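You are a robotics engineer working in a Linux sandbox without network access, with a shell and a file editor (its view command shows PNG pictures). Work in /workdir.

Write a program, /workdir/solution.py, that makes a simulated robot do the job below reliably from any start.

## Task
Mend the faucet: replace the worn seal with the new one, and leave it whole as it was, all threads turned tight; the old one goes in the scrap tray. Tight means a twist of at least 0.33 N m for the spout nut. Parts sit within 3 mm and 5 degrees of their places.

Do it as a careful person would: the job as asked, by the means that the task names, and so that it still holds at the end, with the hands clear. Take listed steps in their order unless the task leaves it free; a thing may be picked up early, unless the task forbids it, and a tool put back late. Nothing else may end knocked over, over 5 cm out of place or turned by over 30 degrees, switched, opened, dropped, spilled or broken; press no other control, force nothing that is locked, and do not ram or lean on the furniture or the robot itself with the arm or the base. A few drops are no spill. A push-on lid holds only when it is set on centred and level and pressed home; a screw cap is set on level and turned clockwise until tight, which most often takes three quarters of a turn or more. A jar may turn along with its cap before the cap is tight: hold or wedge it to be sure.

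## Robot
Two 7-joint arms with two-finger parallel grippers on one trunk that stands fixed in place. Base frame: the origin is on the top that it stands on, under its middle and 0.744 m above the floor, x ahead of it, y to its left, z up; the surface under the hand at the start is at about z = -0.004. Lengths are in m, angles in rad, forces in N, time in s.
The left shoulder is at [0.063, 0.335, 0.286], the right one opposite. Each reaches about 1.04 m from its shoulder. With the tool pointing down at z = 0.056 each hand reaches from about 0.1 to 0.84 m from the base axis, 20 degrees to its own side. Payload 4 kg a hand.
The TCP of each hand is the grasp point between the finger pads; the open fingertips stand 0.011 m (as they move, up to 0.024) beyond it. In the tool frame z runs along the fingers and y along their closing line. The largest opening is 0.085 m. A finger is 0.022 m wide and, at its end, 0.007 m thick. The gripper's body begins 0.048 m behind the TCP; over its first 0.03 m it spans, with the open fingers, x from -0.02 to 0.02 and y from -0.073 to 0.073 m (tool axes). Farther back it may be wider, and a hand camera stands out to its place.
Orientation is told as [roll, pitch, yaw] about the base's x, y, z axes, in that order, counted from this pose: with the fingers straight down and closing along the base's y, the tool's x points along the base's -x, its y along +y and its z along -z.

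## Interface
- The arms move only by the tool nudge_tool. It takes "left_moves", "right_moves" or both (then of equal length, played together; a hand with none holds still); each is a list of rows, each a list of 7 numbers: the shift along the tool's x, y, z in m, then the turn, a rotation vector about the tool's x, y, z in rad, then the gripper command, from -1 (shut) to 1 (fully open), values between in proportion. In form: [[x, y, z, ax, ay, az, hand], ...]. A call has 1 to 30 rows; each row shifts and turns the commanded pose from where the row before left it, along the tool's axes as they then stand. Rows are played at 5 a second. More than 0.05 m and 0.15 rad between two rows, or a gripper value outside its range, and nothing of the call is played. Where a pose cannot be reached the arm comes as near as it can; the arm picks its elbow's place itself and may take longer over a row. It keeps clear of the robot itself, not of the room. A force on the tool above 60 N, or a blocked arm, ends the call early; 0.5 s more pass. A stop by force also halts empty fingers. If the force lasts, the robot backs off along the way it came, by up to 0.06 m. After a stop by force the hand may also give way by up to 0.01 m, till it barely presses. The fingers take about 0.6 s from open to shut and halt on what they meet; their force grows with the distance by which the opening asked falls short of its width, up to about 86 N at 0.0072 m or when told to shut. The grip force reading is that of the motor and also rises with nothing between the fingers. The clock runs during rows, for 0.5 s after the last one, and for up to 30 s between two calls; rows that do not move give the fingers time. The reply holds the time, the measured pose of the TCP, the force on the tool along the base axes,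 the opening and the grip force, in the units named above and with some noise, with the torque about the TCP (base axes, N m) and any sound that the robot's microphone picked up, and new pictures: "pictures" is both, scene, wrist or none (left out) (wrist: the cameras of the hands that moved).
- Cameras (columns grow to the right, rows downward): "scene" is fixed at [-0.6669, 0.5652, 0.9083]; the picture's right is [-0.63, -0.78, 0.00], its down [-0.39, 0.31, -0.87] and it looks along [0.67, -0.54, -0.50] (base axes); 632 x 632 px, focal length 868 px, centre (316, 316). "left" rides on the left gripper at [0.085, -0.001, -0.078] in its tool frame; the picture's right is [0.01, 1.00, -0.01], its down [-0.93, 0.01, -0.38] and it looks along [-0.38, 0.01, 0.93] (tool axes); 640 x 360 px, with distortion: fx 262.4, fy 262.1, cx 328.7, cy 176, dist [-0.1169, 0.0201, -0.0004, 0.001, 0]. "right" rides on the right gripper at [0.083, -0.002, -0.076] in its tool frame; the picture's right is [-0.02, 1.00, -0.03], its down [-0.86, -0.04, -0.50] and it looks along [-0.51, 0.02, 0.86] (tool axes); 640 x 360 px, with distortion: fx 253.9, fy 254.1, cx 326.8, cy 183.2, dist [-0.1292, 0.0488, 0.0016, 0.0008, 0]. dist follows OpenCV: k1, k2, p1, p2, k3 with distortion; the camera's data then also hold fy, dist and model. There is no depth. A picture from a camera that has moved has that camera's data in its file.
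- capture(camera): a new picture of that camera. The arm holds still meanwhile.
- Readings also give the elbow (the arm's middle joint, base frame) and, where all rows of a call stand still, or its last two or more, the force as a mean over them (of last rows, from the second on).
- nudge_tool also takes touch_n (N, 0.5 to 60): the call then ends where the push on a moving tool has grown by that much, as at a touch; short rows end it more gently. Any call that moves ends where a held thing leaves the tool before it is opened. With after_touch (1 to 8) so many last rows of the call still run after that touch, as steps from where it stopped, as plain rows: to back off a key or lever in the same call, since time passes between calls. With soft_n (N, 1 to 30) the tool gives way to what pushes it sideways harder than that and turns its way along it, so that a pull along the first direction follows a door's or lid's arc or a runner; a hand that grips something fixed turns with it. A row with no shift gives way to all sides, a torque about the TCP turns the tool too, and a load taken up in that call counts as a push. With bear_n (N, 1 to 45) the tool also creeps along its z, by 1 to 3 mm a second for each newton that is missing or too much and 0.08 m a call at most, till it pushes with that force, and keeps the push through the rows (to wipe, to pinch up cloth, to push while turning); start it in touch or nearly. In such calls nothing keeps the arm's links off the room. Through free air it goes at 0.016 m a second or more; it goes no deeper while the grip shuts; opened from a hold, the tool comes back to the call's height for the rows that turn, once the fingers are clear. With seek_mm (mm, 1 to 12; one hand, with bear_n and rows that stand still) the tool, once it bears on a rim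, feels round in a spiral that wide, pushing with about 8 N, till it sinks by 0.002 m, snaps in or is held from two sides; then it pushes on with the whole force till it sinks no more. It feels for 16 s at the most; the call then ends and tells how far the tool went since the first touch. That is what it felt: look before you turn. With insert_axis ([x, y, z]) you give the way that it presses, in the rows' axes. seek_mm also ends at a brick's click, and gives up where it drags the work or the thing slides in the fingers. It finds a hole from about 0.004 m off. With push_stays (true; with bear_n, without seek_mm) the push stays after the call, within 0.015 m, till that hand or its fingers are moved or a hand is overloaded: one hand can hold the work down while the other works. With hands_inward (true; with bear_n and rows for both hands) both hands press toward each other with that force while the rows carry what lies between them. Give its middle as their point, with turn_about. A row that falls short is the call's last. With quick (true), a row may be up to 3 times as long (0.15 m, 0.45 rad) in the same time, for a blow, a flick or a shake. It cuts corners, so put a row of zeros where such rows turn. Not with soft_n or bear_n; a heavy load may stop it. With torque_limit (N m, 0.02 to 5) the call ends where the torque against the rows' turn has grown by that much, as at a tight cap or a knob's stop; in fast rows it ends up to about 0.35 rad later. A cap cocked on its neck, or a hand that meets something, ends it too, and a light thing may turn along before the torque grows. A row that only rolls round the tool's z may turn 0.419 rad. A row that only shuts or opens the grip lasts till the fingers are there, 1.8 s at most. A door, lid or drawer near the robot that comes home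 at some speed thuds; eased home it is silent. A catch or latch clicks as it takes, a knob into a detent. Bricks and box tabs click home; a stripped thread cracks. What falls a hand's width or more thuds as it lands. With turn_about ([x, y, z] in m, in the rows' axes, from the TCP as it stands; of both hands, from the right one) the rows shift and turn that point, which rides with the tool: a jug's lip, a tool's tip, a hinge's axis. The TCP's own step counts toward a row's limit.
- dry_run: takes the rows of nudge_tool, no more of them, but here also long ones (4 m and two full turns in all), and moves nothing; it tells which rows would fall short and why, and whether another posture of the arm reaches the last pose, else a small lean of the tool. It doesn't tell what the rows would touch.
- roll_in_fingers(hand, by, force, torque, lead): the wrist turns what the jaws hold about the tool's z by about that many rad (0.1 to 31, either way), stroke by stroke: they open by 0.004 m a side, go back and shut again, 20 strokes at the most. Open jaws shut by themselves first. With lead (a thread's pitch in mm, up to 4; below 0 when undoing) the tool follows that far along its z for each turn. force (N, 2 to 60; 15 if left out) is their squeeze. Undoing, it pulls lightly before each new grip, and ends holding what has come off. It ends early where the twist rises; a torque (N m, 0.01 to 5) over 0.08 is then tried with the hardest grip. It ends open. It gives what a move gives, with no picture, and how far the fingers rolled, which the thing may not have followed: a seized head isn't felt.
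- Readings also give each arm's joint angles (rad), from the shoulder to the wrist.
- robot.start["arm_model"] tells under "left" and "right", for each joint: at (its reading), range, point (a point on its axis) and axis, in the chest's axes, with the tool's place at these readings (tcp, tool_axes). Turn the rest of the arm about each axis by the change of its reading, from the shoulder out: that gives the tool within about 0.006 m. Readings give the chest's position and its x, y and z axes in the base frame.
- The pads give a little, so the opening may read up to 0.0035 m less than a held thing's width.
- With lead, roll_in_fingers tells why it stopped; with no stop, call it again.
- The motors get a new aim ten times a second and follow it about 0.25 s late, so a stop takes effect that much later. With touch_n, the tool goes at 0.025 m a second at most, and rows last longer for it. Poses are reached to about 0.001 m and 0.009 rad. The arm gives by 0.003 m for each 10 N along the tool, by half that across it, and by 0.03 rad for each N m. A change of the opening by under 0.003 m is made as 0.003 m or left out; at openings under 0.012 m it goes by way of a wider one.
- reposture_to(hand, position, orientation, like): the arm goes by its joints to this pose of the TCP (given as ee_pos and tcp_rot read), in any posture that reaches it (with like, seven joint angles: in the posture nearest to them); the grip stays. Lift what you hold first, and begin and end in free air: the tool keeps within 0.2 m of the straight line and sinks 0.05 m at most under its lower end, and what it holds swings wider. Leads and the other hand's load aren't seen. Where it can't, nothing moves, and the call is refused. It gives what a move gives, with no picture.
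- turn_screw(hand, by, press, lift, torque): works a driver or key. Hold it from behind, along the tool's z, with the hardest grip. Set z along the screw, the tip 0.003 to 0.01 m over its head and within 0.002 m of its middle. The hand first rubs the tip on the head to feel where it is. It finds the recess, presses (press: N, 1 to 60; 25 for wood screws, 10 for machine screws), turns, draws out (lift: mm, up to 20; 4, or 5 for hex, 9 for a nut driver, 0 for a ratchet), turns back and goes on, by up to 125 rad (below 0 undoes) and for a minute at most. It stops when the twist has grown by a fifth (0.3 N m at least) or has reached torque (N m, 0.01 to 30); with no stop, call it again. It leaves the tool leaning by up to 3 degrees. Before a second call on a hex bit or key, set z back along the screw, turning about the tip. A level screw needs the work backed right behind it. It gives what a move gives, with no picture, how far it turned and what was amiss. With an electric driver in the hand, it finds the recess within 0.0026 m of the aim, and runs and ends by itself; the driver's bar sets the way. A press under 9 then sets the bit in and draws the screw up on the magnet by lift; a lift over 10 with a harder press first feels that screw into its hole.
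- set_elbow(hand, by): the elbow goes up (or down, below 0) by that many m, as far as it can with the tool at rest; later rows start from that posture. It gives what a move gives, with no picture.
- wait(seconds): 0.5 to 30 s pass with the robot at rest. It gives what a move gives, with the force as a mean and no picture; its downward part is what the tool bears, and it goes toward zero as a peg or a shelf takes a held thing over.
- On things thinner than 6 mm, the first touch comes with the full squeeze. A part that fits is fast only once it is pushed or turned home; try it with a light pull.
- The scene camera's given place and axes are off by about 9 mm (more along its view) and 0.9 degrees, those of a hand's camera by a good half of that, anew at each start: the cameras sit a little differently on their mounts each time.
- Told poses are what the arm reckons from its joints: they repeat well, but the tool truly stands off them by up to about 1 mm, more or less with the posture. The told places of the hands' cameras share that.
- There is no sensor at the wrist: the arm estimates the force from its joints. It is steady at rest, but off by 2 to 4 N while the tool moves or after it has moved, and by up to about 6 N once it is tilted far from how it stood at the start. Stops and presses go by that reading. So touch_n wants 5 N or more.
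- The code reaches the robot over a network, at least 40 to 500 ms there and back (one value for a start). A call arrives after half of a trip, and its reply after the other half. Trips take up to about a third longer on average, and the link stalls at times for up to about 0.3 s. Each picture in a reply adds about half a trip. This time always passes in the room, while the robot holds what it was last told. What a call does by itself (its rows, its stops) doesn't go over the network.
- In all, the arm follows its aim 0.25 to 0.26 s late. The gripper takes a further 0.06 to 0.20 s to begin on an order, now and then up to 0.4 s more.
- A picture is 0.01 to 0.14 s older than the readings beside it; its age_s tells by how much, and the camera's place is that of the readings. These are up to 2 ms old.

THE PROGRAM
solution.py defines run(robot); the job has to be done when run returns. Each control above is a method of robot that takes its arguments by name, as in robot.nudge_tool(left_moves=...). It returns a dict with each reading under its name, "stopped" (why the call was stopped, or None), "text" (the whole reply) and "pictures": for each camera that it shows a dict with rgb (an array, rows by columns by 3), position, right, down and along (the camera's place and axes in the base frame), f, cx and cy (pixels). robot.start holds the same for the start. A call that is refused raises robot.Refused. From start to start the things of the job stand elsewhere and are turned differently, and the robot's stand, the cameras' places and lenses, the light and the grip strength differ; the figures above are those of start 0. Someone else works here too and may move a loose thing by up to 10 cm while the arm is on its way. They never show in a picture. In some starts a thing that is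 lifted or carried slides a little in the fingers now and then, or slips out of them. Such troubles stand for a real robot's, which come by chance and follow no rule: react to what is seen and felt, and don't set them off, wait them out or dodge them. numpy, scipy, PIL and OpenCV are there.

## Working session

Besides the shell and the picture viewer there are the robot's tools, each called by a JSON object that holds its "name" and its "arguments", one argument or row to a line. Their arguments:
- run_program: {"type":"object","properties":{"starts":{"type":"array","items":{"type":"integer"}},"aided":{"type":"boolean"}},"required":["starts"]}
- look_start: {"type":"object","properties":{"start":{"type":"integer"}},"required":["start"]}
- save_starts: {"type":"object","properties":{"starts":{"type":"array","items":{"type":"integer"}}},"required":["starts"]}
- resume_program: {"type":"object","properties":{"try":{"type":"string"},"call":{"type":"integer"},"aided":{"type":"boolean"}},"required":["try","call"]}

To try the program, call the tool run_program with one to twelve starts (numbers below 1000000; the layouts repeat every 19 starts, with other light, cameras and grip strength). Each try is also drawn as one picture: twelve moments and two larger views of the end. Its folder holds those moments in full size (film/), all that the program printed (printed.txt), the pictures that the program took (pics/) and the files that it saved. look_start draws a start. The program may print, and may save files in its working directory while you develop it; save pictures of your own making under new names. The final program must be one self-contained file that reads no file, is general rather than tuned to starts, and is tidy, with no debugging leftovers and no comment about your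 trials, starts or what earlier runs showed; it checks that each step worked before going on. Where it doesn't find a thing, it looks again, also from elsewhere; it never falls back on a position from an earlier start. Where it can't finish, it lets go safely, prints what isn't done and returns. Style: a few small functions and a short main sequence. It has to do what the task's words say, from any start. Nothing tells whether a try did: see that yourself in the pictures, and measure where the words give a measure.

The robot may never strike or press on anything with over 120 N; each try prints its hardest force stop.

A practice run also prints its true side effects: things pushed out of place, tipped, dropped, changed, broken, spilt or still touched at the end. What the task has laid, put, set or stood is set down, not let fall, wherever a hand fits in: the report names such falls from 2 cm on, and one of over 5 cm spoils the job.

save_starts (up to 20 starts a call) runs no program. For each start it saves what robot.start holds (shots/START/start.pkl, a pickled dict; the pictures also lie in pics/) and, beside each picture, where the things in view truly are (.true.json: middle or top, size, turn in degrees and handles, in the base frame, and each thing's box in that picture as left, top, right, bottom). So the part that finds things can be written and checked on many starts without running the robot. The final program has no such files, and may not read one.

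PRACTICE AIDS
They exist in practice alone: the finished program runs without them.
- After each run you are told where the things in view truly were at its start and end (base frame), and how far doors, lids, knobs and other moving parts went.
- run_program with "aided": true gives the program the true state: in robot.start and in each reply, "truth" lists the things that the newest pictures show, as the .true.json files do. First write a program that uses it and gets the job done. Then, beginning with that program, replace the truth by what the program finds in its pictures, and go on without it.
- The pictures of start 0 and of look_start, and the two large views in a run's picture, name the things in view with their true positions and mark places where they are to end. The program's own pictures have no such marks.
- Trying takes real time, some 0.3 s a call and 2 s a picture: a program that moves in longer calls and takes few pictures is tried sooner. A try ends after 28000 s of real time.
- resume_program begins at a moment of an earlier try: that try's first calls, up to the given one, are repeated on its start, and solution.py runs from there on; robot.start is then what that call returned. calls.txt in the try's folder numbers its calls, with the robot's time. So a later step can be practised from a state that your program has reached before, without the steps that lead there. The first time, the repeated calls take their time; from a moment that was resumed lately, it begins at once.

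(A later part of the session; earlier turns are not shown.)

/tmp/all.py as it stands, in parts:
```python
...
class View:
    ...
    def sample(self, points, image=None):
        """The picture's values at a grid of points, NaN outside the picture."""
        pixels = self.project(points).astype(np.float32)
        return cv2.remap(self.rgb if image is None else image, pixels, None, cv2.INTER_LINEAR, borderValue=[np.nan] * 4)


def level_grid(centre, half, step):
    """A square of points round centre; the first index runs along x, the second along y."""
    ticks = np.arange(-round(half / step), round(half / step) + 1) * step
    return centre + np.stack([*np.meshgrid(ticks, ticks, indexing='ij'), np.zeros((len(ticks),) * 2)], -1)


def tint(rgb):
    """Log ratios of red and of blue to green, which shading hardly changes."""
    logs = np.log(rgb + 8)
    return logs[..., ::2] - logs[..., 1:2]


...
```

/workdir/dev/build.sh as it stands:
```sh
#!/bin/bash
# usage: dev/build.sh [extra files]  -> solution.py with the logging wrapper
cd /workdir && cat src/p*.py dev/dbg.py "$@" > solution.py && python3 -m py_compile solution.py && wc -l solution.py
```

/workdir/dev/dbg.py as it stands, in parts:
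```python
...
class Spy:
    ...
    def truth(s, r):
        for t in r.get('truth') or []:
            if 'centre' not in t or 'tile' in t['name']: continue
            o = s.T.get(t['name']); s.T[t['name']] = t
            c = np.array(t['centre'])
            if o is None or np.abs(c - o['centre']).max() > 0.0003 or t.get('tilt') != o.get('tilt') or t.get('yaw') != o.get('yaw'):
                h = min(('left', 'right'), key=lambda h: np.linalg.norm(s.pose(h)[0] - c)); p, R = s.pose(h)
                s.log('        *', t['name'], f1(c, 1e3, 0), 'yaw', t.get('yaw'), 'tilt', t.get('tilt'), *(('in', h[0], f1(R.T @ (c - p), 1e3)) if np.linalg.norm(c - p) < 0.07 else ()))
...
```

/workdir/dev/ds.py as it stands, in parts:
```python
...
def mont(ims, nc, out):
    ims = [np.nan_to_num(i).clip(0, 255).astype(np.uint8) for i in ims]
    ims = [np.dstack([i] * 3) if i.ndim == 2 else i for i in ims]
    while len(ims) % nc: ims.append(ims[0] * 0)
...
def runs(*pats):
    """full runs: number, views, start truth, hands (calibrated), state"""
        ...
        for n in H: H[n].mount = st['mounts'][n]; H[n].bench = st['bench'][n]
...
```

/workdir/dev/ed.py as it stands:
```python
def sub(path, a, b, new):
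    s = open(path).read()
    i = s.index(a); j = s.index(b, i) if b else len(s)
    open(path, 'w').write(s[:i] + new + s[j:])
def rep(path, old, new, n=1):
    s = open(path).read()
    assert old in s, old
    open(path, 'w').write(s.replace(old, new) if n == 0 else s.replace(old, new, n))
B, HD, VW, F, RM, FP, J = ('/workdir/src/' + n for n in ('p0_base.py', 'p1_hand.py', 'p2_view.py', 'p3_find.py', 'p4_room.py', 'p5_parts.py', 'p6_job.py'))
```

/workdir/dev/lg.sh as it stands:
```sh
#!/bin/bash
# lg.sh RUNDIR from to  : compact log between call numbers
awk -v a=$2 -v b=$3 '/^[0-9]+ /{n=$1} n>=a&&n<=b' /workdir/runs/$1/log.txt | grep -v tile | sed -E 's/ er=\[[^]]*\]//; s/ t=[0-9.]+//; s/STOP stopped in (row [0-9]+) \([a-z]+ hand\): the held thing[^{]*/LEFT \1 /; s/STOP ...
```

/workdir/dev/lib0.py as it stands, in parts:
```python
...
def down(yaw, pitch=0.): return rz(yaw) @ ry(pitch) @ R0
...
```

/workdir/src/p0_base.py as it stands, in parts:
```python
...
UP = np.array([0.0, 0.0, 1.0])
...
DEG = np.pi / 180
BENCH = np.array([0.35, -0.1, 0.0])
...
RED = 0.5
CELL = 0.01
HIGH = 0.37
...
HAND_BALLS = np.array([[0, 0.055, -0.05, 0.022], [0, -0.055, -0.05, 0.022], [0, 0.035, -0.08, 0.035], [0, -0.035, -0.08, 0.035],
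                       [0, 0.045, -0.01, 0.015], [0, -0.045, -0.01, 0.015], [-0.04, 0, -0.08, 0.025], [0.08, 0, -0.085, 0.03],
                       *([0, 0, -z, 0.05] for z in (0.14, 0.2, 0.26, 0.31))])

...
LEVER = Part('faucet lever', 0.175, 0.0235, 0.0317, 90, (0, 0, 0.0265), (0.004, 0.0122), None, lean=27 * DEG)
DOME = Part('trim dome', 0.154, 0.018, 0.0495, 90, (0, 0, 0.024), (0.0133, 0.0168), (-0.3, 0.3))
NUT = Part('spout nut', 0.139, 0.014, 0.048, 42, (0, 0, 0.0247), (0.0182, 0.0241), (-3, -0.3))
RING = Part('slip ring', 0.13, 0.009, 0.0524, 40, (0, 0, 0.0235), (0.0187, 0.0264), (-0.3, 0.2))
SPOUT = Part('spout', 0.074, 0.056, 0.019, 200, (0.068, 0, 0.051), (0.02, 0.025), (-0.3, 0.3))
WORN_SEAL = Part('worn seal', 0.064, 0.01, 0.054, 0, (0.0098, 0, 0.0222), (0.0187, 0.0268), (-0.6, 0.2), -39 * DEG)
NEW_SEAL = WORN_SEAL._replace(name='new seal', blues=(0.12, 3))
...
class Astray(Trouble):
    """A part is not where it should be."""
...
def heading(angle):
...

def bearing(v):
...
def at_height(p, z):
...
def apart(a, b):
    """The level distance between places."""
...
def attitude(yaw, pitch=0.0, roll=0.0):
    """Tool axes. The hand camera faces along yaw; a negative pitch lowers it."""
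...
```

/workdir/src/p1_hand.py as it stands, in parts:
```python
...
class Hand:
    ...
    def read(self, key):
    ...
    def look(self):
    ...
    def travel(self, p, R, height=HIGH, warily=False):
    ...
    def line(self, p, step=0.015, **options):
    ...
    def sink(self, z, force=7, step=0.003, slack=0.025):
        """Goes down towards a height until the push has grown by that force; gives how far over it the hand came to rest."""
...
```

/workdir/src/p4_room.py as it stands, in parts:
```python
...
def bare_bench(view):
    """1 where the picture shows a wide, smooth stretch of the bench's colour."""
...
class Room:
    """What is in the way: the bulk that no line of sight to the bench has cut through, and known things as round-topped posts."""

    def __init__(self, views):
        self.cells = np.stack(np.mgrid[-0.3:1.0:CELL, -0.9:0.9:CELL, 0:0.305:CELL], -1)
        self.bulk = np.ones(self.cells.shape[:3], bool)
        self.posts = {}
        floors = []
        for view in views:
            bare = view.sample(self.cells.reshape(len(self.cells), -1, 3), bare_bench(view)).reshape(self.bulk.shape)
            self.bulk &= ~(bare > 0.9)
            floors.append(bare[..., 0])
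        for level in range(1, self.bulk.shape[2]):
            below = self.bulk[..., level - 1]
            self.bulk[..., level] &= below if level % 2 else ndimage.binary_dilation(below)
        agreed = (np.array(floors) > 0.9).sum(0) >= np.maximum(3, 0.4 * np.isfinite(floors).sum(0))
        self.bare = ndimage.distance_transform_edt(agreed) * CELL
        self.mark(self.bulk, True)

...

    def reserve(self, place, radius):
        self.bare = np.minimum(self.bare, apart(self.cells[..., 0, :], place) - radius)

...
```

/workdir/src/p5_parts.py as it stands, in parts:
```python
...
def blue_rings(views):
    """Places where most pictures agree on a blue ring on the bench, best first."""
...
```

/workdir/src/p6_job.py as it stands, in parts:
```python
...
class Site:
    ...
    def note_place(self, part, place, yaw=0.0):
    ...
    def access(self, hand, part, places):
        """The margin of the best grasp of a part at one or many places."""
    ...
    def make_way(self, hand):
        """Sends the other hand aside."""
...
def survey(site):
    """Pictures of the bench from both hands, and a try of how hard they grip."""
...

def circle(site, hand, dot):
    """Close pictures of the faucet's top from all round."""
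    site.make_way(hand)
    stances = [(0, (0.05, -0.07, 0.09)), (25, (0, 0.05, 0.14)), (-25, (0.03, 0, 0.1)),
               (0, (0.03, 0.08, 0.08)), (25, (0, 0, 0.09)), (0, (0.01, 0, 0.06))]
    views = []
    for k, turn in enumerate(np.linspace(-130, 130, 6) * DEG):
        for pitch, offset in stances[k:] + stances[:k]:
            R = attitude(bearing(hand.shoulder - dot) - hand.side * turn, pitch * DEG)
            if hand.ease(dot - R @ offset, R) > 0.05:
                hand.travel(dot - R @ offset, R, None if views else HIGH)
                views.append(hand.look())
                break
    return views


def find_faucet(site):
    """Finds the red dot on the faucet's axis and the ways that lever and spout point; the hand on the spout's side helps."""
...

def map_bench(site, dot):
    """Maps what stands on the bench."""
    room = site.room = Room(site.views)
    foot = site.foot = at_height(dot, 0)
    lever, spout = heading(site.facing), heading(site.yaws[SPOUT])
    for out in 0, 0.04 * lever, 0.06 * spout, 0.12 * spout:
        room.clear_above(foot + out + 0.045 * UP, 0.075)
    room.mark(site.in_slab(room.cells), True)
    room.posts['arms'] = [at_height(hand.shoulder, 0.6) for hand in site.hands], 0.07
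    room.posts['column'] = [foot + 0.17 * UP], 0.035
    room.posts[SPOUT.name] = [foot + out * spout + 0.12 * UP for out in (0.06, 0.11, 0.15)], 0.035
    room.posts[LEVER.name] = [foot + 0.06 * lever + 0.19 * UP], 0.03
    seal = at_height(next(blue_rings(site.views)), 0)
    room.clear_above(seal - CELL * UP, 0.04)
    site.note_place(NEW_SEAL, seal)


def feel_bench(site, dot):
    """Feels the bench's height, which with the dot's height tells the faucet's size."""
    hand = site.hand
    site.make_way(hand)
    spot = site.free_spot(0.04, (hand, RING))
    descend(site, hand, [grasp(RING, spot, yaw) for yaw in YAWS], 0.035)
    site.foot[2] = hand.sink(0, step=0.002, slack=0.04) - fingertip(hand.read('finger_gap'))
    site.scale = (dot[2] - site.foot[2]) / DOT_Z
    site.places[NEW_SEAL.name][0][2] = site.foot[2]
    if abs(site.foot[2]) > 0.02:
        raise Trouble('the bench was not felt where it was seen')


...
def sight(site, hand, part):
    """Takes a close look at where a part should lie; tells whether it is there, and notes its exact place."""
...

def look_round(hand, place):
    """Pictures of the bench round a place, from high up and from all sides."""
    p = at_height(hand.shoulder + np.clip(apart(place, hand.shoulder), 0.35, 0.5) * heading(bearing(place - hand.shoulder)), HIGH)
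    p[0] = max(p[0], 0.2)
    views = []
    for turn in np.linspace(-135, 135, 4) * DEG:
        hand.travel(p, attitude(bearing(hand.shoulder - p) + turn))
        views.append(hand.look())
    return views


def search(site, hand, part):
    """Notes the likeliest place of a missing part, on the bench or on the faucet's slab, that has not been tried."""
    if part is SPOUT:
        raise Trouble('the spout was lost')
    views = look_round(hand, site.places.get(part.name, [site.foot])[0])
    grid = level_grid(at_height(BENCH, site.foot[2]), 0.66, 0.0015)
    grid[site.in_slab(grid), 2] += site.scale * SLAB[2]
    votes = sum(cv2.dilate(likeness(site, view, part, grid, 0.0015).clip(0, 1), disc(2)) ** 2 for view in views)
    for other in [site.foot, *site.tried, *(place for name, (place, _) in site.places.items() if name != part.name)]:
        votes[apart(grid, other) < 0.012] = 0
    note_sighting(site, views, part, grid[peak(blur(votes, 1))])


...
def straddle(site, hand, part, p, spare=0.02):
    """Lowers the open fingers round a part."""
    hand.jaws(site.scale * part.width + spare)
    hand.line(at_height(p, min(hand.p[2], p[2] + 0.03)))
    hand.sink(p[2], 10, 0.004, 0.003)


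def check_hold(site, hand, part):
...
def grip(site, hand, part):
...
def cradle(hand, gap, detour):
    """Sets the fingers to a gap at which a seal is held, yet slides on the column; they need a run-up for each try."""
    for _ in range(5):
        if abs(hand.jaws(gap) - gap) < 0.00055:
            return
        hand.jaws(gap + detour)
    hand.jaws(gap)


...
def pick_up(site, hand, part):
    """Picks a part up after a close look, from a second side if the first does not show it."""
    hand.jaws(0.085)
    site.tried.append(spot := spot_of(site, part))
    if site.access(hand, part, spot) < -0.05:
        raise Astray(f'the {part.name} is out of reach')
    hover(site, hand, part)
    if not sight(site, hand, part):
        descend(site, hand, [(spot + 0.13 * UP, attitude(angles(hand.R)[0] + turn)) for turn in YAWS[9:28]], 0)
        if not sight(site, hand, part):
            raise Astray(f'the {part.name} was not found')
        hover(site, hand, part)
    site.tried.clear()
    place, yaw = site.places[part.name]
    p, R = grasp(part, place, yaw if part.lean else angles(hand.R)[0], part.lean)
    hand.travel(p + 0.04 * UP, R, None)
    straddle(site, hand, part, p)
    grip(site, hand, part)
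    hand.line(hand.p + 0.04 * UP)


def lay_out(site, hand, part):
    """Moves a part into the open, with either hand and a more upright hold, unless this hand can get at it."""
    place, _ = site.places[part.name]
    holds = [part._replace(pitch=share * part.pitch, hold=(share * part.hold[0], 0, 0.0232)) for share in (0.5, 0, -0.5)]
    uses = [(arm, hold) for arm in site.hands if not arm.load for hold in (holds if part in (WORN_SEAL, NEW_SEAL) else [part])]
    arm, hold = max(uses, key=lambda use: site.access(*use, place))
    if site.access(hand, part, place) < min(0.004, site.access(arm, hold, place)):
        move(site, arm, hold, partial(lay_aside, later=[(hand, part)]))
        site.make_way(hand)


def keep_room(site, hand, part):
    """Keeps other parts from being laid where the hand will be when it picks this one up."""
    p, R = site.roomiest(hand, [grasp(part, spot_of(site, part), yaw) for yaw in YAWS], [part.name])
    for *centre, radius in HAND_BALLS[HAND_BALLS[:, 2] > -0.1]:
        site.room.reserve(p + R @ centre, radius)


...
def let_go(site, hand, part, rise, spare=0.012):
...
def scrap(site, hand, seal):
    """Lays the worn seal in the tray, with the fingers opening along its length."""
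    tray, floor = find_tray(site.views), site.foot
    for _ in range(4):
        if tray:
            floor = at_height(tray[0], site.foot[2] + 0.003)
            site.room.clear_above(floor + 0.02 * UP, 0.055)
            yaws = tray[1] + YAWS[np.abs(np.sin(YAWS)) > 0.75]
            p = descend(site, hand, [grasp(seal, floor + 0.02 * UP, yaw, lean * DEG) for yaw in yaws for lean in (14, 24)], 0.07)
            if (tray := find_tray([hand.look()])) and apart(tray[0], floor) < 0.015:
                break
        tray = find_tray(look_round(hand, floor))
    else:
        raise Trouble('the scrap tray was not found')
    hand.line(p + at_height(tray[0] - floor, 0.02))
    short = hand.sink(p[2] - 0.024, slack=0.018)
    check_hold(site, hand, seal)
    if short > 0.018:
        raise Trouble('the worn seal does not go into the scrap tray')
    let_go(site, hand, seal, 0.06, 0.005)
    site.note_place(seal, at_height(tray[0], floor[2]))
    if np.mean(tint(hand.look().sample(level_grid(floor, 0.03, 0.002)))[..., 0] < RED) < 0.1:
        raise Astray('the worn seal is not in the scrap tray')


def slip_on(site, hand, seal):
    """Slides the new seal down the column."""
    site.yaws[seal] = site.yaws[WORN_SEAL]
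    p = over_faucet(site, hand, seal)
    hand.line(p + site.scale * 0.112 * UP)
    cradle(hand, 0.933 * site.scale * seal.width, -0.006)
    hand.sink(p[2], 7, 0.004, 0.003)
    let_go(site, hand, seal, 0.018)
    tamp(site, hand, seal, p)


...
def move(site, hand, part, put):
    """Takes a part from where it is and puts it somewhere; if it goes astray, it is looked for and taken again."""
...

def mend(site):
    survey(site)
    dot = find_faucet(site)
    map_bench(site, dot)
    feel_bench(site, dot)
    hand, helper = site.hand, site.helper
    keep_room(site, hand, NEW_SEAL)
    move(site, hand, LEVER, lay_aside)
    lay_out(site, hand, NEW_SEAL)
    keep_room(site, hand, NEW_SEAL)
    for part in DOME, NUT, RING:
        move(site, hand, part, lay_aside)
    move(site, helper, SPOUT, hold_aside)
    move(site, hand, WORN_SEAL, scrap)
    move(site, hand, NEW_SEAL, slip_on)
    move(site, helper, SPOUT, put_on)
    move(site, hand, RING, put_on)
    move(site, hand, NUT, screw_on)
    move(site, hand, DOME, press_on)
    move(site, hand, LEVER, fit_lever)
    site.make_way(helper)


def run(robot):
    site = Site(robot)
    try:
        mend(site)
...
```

```bash
cd /workdir
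python3 - <<'E'
exec(open('dev/ed.py').read())
rep(B,"""                       *([0, 0, -z, 0.05] for z in (0.14, 0.2, 0.26, 0.31))])""","""                       [0.056, 0.025, -0.165, 0.027], [0.056, -0.025, -0.165, 0.027], *([0, 0, -z, 0.05] for z in (0.14, 0.2, 0.26, 0.31))])""")
sub(RM,"    def __init__(self, views):","    def reserve",'''    def __init__(self, views, known):
        self.cells = np.stack(np.mgrid[-0.3:1.0:CELL, -0.9:0.9:CELL, 0:0.305:CELL], -1)
        self.known = known(self.cells)
        self.bulk = np.ones_like(self.known)
        self.posts = {}
        floors = self.carve(views)
        agreed = (floors > 0.9).sum(0) >= np.maximum(3, 0.4 * np.isfinite(floors).sum(0))
        self.bare = ndimage.distance_transform_edt(agreed) * CELL

    def carve(self, views):
        """Clears the lines of sight of some pictures; gives what each shows of the bare bench."""
        floors = []
        for view in views:
            bare = view.sample(self.cells.reshape(len(self.cells), -1, 3), bare_bench(view)).reshape(self.bulk.shape)
            self.bulk &= ~(bare > 0.9)
            floors.append(bare[..., 0])
        for level in range(1, self.bulk.shape[2]):
            below = self.bulk[..., level - 1]
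            self.bulk[..., level] &= below if level % 2 else ndimage.binary_dilation(below)
        self.measure()
        return np.array(floors)

    def measure(self):
        solid = self.bulk | self.known
        self.space = (ndimage.distance_transform_edt(~solid) - ndimage.distance_transform_edt(solid)) * CELL

    def clear_above(self, place, radius):
        self.bulk[(apart(self.cells, place) < radius) & (self.cells[..., 2] > place[2])] = False
        self.measure()

''')
sub(J,"def map_bench","def feel_bench",'''def map_bench(site, dot):
    """Finds the new seal and maps what stands on the bench."""
    site.make_way(site.hand)
    site.views += look_round(site.hand, next(blue_rings(site.views)))
    seal, foot = at_height(next(blue_rings(site.views)), 0), at_height(dot, 0)
    site.foot = foot
    site.room = room = Room(site.views, site.in_slab)
    lever, spout = heading(site.facing), heading(site.yaws[SPOUT])
    for out in 0, 0.04 * lever, 0.06 * spout, 0.12 * spout:
        room.clear_above(foot + out + 0.045 * UP, 0.075)
    room.posts['arms'] = [at_height(hand.shoulder, 0.6) for hand in site.hands], 0.07
    room.posts['column'] = [foot + 0.17 * UP], 0.035
    room.posts[SPOUT.name] = [foot + out * spout + 0.12 * UP for out in (0.06, 0.11, 0.15)], 0.035
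    room.posts[LEVER.name] = [foot + 0.06 * lever + 0.19 * UP], 0.03
    room.clear_above(seal - CELL * UP, 0.04)
    site.note_place(NEW_SEAL, seal)


''')
sub(J,"def look_round","def search","")
rep(J,"def circle(",'''def look_round(hand, place):
    """Pictures of the bench round a place, from high up and from all sides."""
    views = []
    for yaw in bearing(place - hand.shoulder) + np.linspace(-135, 135, 4) * DEG:
        out = place - 0.08 * heading(yaw) - hand.shoulder
        p = hand.shoulder + np.clip(apart(out, 0), 0.33, 0.5) * heading(np.clip(bearing(out), -1.2, 1.2))
        hand.travel(at_height(p, HIGH), attitude(yaw + bearing(p - hand.shoulder) - bearing(place - hand.shoulder)))
        views.append(hand.look())
    return views


def circle(''')
rep(J,"""    grid = level_grid(at_height(BENCH, site.foot[2]), 0.66, 0.0015)""","""    site.room.carve(views)
    grid = level_grid(at_height(BENCH, site.foot[2]), 0.66, 0.0015)""")
rep(J,'''    """Lowers the open fingers round a part."""''','''    """Lowers the open fingers round a part; tells whether they got all the way down."""''')
rep(J,"""    hand.sink(p[2], 10, 0.004, 0.003)

""","""    return hand.sink(p[2], 10, 0.004, 0.003) < 0.004

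""")
rep(J,"""    straddle(site, hand, part, p)
    grip(site, hand, part)
    hand.line(hand.p + 0.04 * UP)""","""    if not straddle(site, hand, part, p) or sight(site, hand, part) and apart(site.places[part.name][0], place) > 0.003:
        raise Astray(f'the {part.name} is not between the fingers')
    grip(site, hand, part)
    hand.line(hand.p + 0.04 * UP)""")
sub(J,"def lay_out","def keep_room",'''def pitched(part, pitch):
    """The part as it is held with the hand at another pitch."""
    return part._replace(pitch=pitch, hold=(-0.0155 * np.sin(pitch), 0, max(part.hold[2], 0.0232)))


def lay_out(site, hand, part):
    """Moves a part into the open, with either hand at any pitch, unless this hand can get at it."""
    place, _ = site.places[part.name]
    uses = [(arm, pitched(part, pitch * DEG - part.lean)) for pitch in (0, -18, 18, -35, 35) for arm in site.hands if not arm.load]
    arm, hold = max(uses, key=lambda use: min(site.access(*use, place), 0.015))
    if site.access(hand, part, place) < min(0.004, site.access(arm, hold, place)):
        move(site, arm, hold, partial(lay_aside, later=[(hand, part)]))
        site.make_way(hand)


''')
sub(J,"def mend","def run",'''def mend(site):
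    survey(site)
    dot = find_faucet(site)
    map_bench(site, dot)
    feel_bench(site, dot)
    hand, helper = site.hand, site.helper
    nearer = min(site.hands, key=lambda arm: apart(arm.shoulder, dot))  # a stretched arm is too weak for the push fits
    keep_room(site, hand, NEW_SEAL)
    move(site, nearer, LEVER, lay_aside)
    move(site, nearer, DOME, lay_aside)
    lay_out(site, hand, NEW_SEAL)
    keep_room(site, hand, NEW_SEAL)
    move(site, hand, NUT, lay_aside)
    move(site, hand, RING, lay_aside)
    move(site, helper, SPOUT, hold_aside)
    move(site, hand, WORN_SEAL, scrap)
    move(site, hand, NEW_SEAL, slip_on)
    move(site, helper, SPOUT, put_on)
    move(site, hand, RING, put_on)
    move(site, hand, NUT, screw_on)
    move(site, nearer, DOME, press_on)
    move(site, nearer, LEVER, fit_lever)
    nearer.travel(*nearer.aside)


''')
E
dev/lg.sh 027_start118 183 236 200
```

```text
183 pull_off/lift_off/grip/jaws:spout l p=[294.3 -101.2 233.8] a=[66 0 -0] e=[0 0 0.1] F=[2 -0 -3] Tz=0.07 g=17.2/0 ff=47.5
184 hold_aside/travel:spout l p=[359 425.9 450.0] a=[-90 0 -0] e=[-1 -0.3 -0.0] F=[1 -1 -3] Tz=0.19 g=17.2/0 ff=46.7 q=[-0.5 0 -0.2 1.4 0 1.7 -1.3] * spout [359 426 435] yaw -90 tilt 2 in l [0.1 0.1 1
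185 hold_aside/travel:spout l p=[359.7 480.2 449.8] a=[-90 10 -0] e=[-0.3 0.2 -0.2] F=[1 0 -4] Tz=0.17 g=17.2/0 ff=46.3 q=[-0.5 0 -0.2 1.4 0.2 1.7 -1.2] * spout [360 483 435] yaw -90 tilt 11 in l [0.2
 roomiest [266 -157 75] [-90 -39 0] margin 0.020 ease 0.51
186 pull_off/over_faucet/travel:worn r p=[265.5 -79.5 292.9] a=[-90 -22 -0] e=[-0.4 -0.4 0.7] F=[1 -2 -1] Tz=-0.20 g=60.7/60.7 ff=0.1 q=[0.5 0.4 -0.8 1.6 0.4 1.6 0.2] * spout [359 482 435] yaw -90 til
187 pull_off/over_faucet/travel:worn r p=[265.5 -157.2 233.6] a=[-90 -39 -0] e=[-0.4 -0.6 -0.4] F=[-1 1 -1] Tz=-0.09 g=60.7/60.7 ff=0 q=[0.6 0.5 -0.7 1.8 0.5 1.6 0.1]
188 pull_off/tamp/jaws:worn r p=[265.5 -157 234.8] a=[-90 -39 -0] e=[-0.3 -0.2 0.9] F=[-1 1 -1] Tz=-0.13 g=41.6/41.7 ff=0.1
189 pull_off/tamp/sink:worn r p=[265.2 -156.8 86.9] a=[-90 -39 -0] e=[-0.5 0 0.2] F=[0 -1 -0] Tz=-0.18 g=41.6/41.7 ff=0.1
190 pull_off/tamp/sink:worn r p=[265.4 -156.6 85.6] a=[-90 -39 -0] e=[-0.3 0.2 13.6] F=[-1 -2 -1] Tz=-0.13 g=41.6/41.7 ff=0.1 TOUCH
191 pull_off/tamp/line:worn r p=[265.5 -157 90.5] a=[-90 -39 -0] e=[-0.2 -0.3 -0.1] F=[-1 -2 -2] Tz=-0.25 g=41.6/41.7 ff=0.1
192 pull_off/straddle/jaws:worn r p=[265.5 -156.8 90.6] a=[-90 -39 -0] e=[-0.2 0 0.0] F=[-1 -2 -2] Tz=-0.25 g=60.7/60.2 ff=0
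193 pull_off/straddle/line:worn r p=[265.5 -156.8 90.6] a=[-90 -39 -0] e=[-0.4 -0.1 0.0] F=[-1 -2 -2] Tz=-0.24 g=60.7/60.2 ff=0
194 pull_off/straddle/sink:worn r p=[265.4 -156.8 74.6] a=[-90 -39 -0] e=[-0.3 -0 -0.3] F=[-1 -1 -0] Tz=-0.07 g=60.7/60.2 ff=0
195 pull_off/jaws:worn r p=[265.7 -156.8 74.8] a=[-90 -39 -0] e=[-0 -0 -0.1] F=[-2 -2 -0] Tz=-0.02 g=47.3/44.7 ff=18.2 * worn seal [266 -164 57] yaw -100 tilt 0 in r [5.6 0.3 18.4]
196 pull_off/jaws:worn r p=[265.7 -156.8 74.7] a=[-90 -39 -0] e=[-0 -0 -0.2] F=[-2 -2 -1] Tz=-0.02 g=54.8/54.3 ff=0 * worn seal [266 -164 57] yaw -99 tilt 0 in r [5.5 0.3 18.3]
197 pull_off/cradle/jaws:worn r p=[265.7 -156.8 74.7] a=[-90 -39 -0] e=[-0 -0 -0.2] F=[-2 -2 -0] Tz=-0.03 g=48.0/48.1 ff=1.5 * worn seal [266 -164 57] yaw -100 tilt 0 in r [5.5 0.3 18.3]
198 pull_off/lift_off/line:worn r p=[265.3 -156.8 98.9] a=[-90 -39 -0] e=[-0.5 -0.1 -0.1] F=[-1 -1 -4] Tz=-0.21 g=48.0/48.1 ff=0.5 * worn seal [265 -164 81] yaw -100 tilt 0 in r [5.7 -0.3 18.4]
199 pull_off/lift_off/line:worn r p=[265.8 -156.6 206.4] a=[-90 -39 -0] e=[0 0.2 0.4] F=[-1 -2 -1] Tz=-0.22 g=48.0/48.1 ff=0.7 * worn seal [266 -164 188] yaw -100 tilt 0 in r [5.8 0.1 19.0]
200 pull_off/lift_off/line:worn r p=[265.7 -156.7 205.9] a=[-90 -39 -0] e=[-0.1 0.1 -0.2] F=[-1 -2 -1] Tz=-0.23 g=48.0/48.1 ff=1.2
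201 pull_off/lift_off/grip/jaws:worn r p=[265.8 -156.8 205.7] a=[-90 -39 -0] e=[0 -0 -0.3] F=[-1 -2 -1] Tz=-0.22 g=39.2/40.2 ff=6.2 * worn seal [266 -165 187] yaw -101 tilt 0 in r [5.4 0.2 19.7]
 roomiest [263 -304 46] [138 -25 -0] margin 0.002 ease 0.13
202 scrap/descend/travel:worn r p=[298.5 -335.7 210.7] a=[138 -16 0] e=[-0.4 0.2 -0.4] F=[-0 -0 -2] Tz=-0.23 g=39.2/40.2 ff=5.7 q=[-0.3 0.1 -0.1 2.1 -0.1 1.1 -0.5] * worn seal [299 -337 190] yaw 126 t
203 scrap/descend/travel:worn r p=[263.3 -303.7 115.5] a=[138 -25 0] e=[-0.1 0.6 -0.3] F=[-1 -2 -2] Tz=-0.25 g=39.2/40.2 ff=5.5 q=[-0.4 0.4 -0.2 2.3 -0.2 0.9 -0.4] * worn seal [261 -302 95] yaw 126 ti
204 scrap/look:worn pic 21
205 scrap/line:worn r p=[266.3 -307.2 65.3] a=[138 -25 0] e=[-0.1 0.1 -0.5] F=[-1 -1 -2] Tz=-0.20 g=39.2/40.2 ff=6 * worn seal [264 -306 44] yaw 126 tilt 14 in r [6.8 0.6 20.4]
206 scrap/sink:worn r p=[266.6 -307.1 22.5] a=[138 -25 0] e=[0.3 0.2 0.7] F=[-1 -0 -0] Tz=-0.13 g=39.6/40.2 ff=6.4 * worn seal [264 -305 1] yaw 125 tilt 2 in r [6.1 0.1 20.9]
207 scrap/let_go/jaws:worn r p=[266.8 -307.2 21.6] a=[138 -25 0] e=[0.5 0.1 -0.2] F=[-2 0 -2] Tz=-0.14 g=55.7/55.2 ff=0.1 * worn seal [265 -306 0] yaw 128 tilt 0 in r [7.2 0.2 20.5]
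208 scrap/let_go/line:worn r p=[266.4 -307.2 82.4] a=[138 -25 0] e=[0.1 0.1 0.5] F=[-2 0 -3] Tz=-0.38 g=55.7/55.2 ff=0
209 scrap/look:worn pic 22
210 pick_up/jaws:seal r p=[266.4 -307.1 82.1] a=[138 -25 0] e=[0.1 0.1 0.1] F=[-2 0 -3] Tz=-0.38 g=85.1/85 ff=0
 roomiest [604 228 15] [20 -39 0] margin 0.035 ease 0.27
211 pick_up/hover/descend/travel:seal r p=[479.4 -46.5 370.0] a=[-52 0 -0] e=[-0.3 0.3 0.0] F=[-2 -2 -3] Tz=-0.18 g=85.1/85 ff=0.1 q=[0.2 0.6 -0.8 1 0.4 1.7 1.4]
212 pick_up/hover/descend/travel:seal r p=[603.6 227.7 76.4] a=[20 -39 0] e=[-0.4 -0.2 1.0] F=[-3 0 -1] Tz=-0.20 g=85.1/85 ff=0.1 q=[0.7 1.1 -0.5 1.2 1.4 0.7 1.7] * leaflet [687 517 118] yaw -99 tilt 
213 pick_up/sight/look:seal pic 23
 sighted new seal 1 [610.5 232 -8.0] 0 err [-0.5 1.0]
214 pick_up/travel:seal r p=[604.4 230.3 56.1] a=[20 -39 0] e=[-0.1 0.4 0.6] F=[-2 -2 -2] Tz=0.02 g=85.1/85 ff=0 q=[0.7 1.1 -0.5 1.2 1.4 0.7 1.6]
215 pick_up/straddle/jaws:seal r p=[605.1 230 56.2] a=[20 -39 -0] e=[0.6 0 0.5] F=[-2 -2 -0] Tz=0.11 g=70.4/70.2 ff=0.1
216 pick_up/straddle/line:seal r p=[604.2 230.8 45.8] a=[20 -39 -0] e=[-0.3 1 0.4] F=[-1 -1 -2] Tz=-0.10 g=70.4/70.2 ff=0.1
217 pick_up/straddle/sink:seal r p=[604.5 229.7 15.7] a=[20 -39 -0] e=[0 -0.4 0.3] F=[-0 -2 -1] Tz=0.18 g=70.4/70.2 ff=0
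218 pick_up/grip/jaws:seal r p=[604.2 230.4 17.2] a=[20 -39 0] e=[-0.3 0.3 1.8] F=[-0 -1 1] Tz=0.06 g=41.1/40.2 ff=3.5 * new seal [611 232 -3] yaw -40 tilt 0 in r [7.4 -0.8 20.0]
219 pick_up/line:seal r p=[604.5 229.7 55.3] a=[20 -39 -0] e=[0 -0.4 -0.1] F=[-0 1 -4] Tz=-0.09 g=41.1/40.2 ff=3.3 * new seal [611 232 35] yaw -40 tilt 0 in r [7.4 -0 20.1]
220 slip_on/over_faucet/travel:seal r p=[266.3 -80 292.3] a=[-90 -22 0] e=[0.4 -0.8 0.0] F=[-1 -2 -1] Tz=-0.20 g=41.1/40.2 ff=2.9 q=[0.6 0.4 -0.6 1.6 0.3 1.6 0.3] * new seal [267 -82 271] yaw -151 til
221 slip_on/over_faucet/travel:seal r p=[266.9 -157.2 233.5] a=[-90 -39 0] e=[1 -0.5 -0.4] F=[0 -1 -1] Tz=-0.18 g=41.1/40.2 ff=3.5 q=[0.7 0.5 -0.5 1.8 0.4 1.6 0.2] * new seal [267 -166 214] yaw -150 t
222 slip_on/line:seal r p=[265.7 -157.5 178.0] a=[-90 -39 0] e=[-0.2 -0.9 -1.1] F=[-0 -4 0] Tz=-0.14 g=41.1/40.2 ff=3.2 * new seal [266 -166 158] yaw -150 tilt 0 in r [6 0.3 20.9]
223 slip_on/cradle/jaws:seal r p=[265.7 -157.5 178.2] a=[-90 -39 0] e=[-0.1 -0.6 -0.6] F=[-0 -4 -0] Tz=-0.13 g=47.3/46.8 ff=1.7 * new seal [266 -165 159] yaw -149 tilt 0 in r [6.2 0.3 19.6]
224 slip_on/sink:seal r p=[265.8 -156.7 136.4] a=[-90 -39 -0] e=[-0.1 0.3 61.5] F=[-0 -1 -2] Tz=-0.06 g=48.0/46.8 ff=17.2 TOUCH * new seal [266 -164 117] yaw -149 tilt 6 in r [6.6 0.2 19.7]
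225 slip_on/sink:seal r p=[265.8 -156.5 135.1] a=[-90 -39 -0] e=[-0.1 0.5 60.2] F=[-1 -0 -1] Tz=-0.02 g=48.0/46.8 ff=17.2 TOUCH * new seal [266 -164 116] yaw -149 tilt 6 in r [6.2 0.2 19.6]
226 slip_on/sink:seal r p=[265.8 -156.3 133.4] a=[-90 -39 -0] e=[-0.1 0.6 58.4] F=[-1 1 -2] Tz=-0.11 g=48.0/46.8 ff=17.2 TOUCH * new seal [266 -164 114] yaw -149 tilt 6 in r [6.2 0.2 19.9]
227 slip_on/let_go/jaws:seal r p=[266.7 -157 135.2] a=[-90 -39 -0] e=[0.8 -0.1 1.8] F=[-1 -0 -1] Tz=-0.16 g=62.7/62.2 ff=0.1 * new seal [266 -163 57] yaw -144 tilt 0
228 slip_on/let_go/line:seal r p=[266.4 -157.2 152.8] a=[-90 -39 -0] e=[0.5 -0.3 1.4] F=[0 -2 -2] Tz=-0.33 g=62.7/62.2 ff=0
229 slip_on/tamp/jaws:seal r p=[266 -157.1 152.7] a=[-90 -39 -0] e=[-0.1 -0.1 0.9] F=[1 -1 -2] Tz=-0.31 g=42.0/41.7 ff=0
230 slip_on/tamp/sink:seal r p=[266.1 -156.9 85.4] a=[-90 -39 -0] e=[0 0.1 13.5] F=[1 -2 0] Tz=-0.26 g=42.0/41.7 ff=0.5 TOUCH
231 slip_on/tamp/line:seal r p=[265.9 -157.2 89.8] a=[-90 -39 -0] e=[-0.2 -0.3 -0.6] F=[-1 -3 -3] Tz=-0.24 g=42.0/41.7 ff=0.2
232 rise_clear/line:seal r p=[266.1 -157.2 239.9] a=[-90 -39 -0] e=[0.1 -0.2 -0.1] F=[-1 -2 -2] Tz=-0.06 g=42.0/41.7 ff=0
233 make_way/travel:spout r p=[359.2 -426.1 449.3] a=[90 -0 -0] e=[-0.8 0.1 -0.7] F=[-1 -1 -2] Tz=-0.07 g=42.0/41.7 ff=0.2 q=[-0.1 0 0.2 1.4 -0 1.7 -1.2]
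234 make_way/travel:spout r p=[359.6 -479.6 449.3] a=[90 10 -0] e=[-0.4 0.4 -0.7] F=[0 -1 -1] Tz=-0.27 g=42.0/41.7 ff=0 q=[-0.1 0 0.2 1.4 0.2 1.7 -1.2]
235 put_on/lower_onto/over_faucet/travel:spout l p=[294.3 -101.6 334.9] a=[66 0 -0] e=[0.2 -0.4 1.1] F=[1 0 -3] Tz=0.08 g=17.2/0 ff=46.6 q=[0.6 0.6 -1 1.2 0.5 1.6 0.5] * spout [294 -101 319] yaw 66 ti
236 put_on/lower_onto/over_faucet/travel:spout l p=[294.8 -101.8 262.7] a=[66 0 -0] e=[0.7 -0.6 1.2] F=[0 1 -2] Tz=0.20 g=17.2/0 ff=47.2 q=[0.5 0.7 -1 1.4 0.6 1.4 0.5] * spout [295 -102 247] yaw 66 ti
```

```bash
cd /workdir && python3 - <<'E'
exec(open('dev/ed.py').read())
rep(J,"""    hand.sink(p[2], 7, 0.004, 0.003)
    let_go(site, hand, seal, 0.018)""","""    for _ in range(5):
        if hand.sink(p[2], 7, 0.004, 1) < 0.006:
            break
        if hand.read('finger_force') > 8:
            cradle(hand, hand.read('finger_gap') + 0.0005, -0.006)
    let_go(site, hand, seal, 0.018)""")
rep(J,'"""Slides the new seal down the column."""','"""Slides the new seal down the column, and eases the hold where it binds."""')
rep(J,"""    site.note_place(seal, at_height(tray[0], floor[2]))
    if np.mean(tint(hand.look().sample(level_grid(floor, 0.03, 0.002)))[..., 0] < RED) < 0.1:""","""    site.note_place(seal, floor := at_height(tray[0], floor[2]))
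    if not 0.4 < np.mean(tint(hand.look().sample(level_grid(floor, 0.034, 0.002)))[..., 0] > RED) < 0.92:""")
E
cat > dev/t11.py <<'E'
exec(open('/workdir/dev/ds.py').read())
ims=[]
for n,V,T,H,st in runs(*sys.argv[1:]):
    vs=[v for v in V if v.tag.startswith('scrap/look')]
    if len(vs)>1:
        v=vs[-1]; c=at_height(v.truth['scrap tray']['centre'],st['foot'][2]+0.003)
        t=tint(v.sample(level_grid(c,0.034,0.002)))[...,0]
        print(n,'%.2f'%np.mean(t>RED), 'tray red %.2f'%np.nanpercentile(t,70),'bench %.2f'%tint(v.hand.bench)[0], end='; '); ims.append(cv2.resize(v.rgb,None,fx=.5,fy=.5))
mont(ims,4,'v/a.png')
E
python3 dev/t11.py 027; dev/build.sh
```

```text
118 0.66 tray red 0.76 bench 0.14; 129 0.69 tray red 0.92 bench 0.19; 1213 solution.py
```

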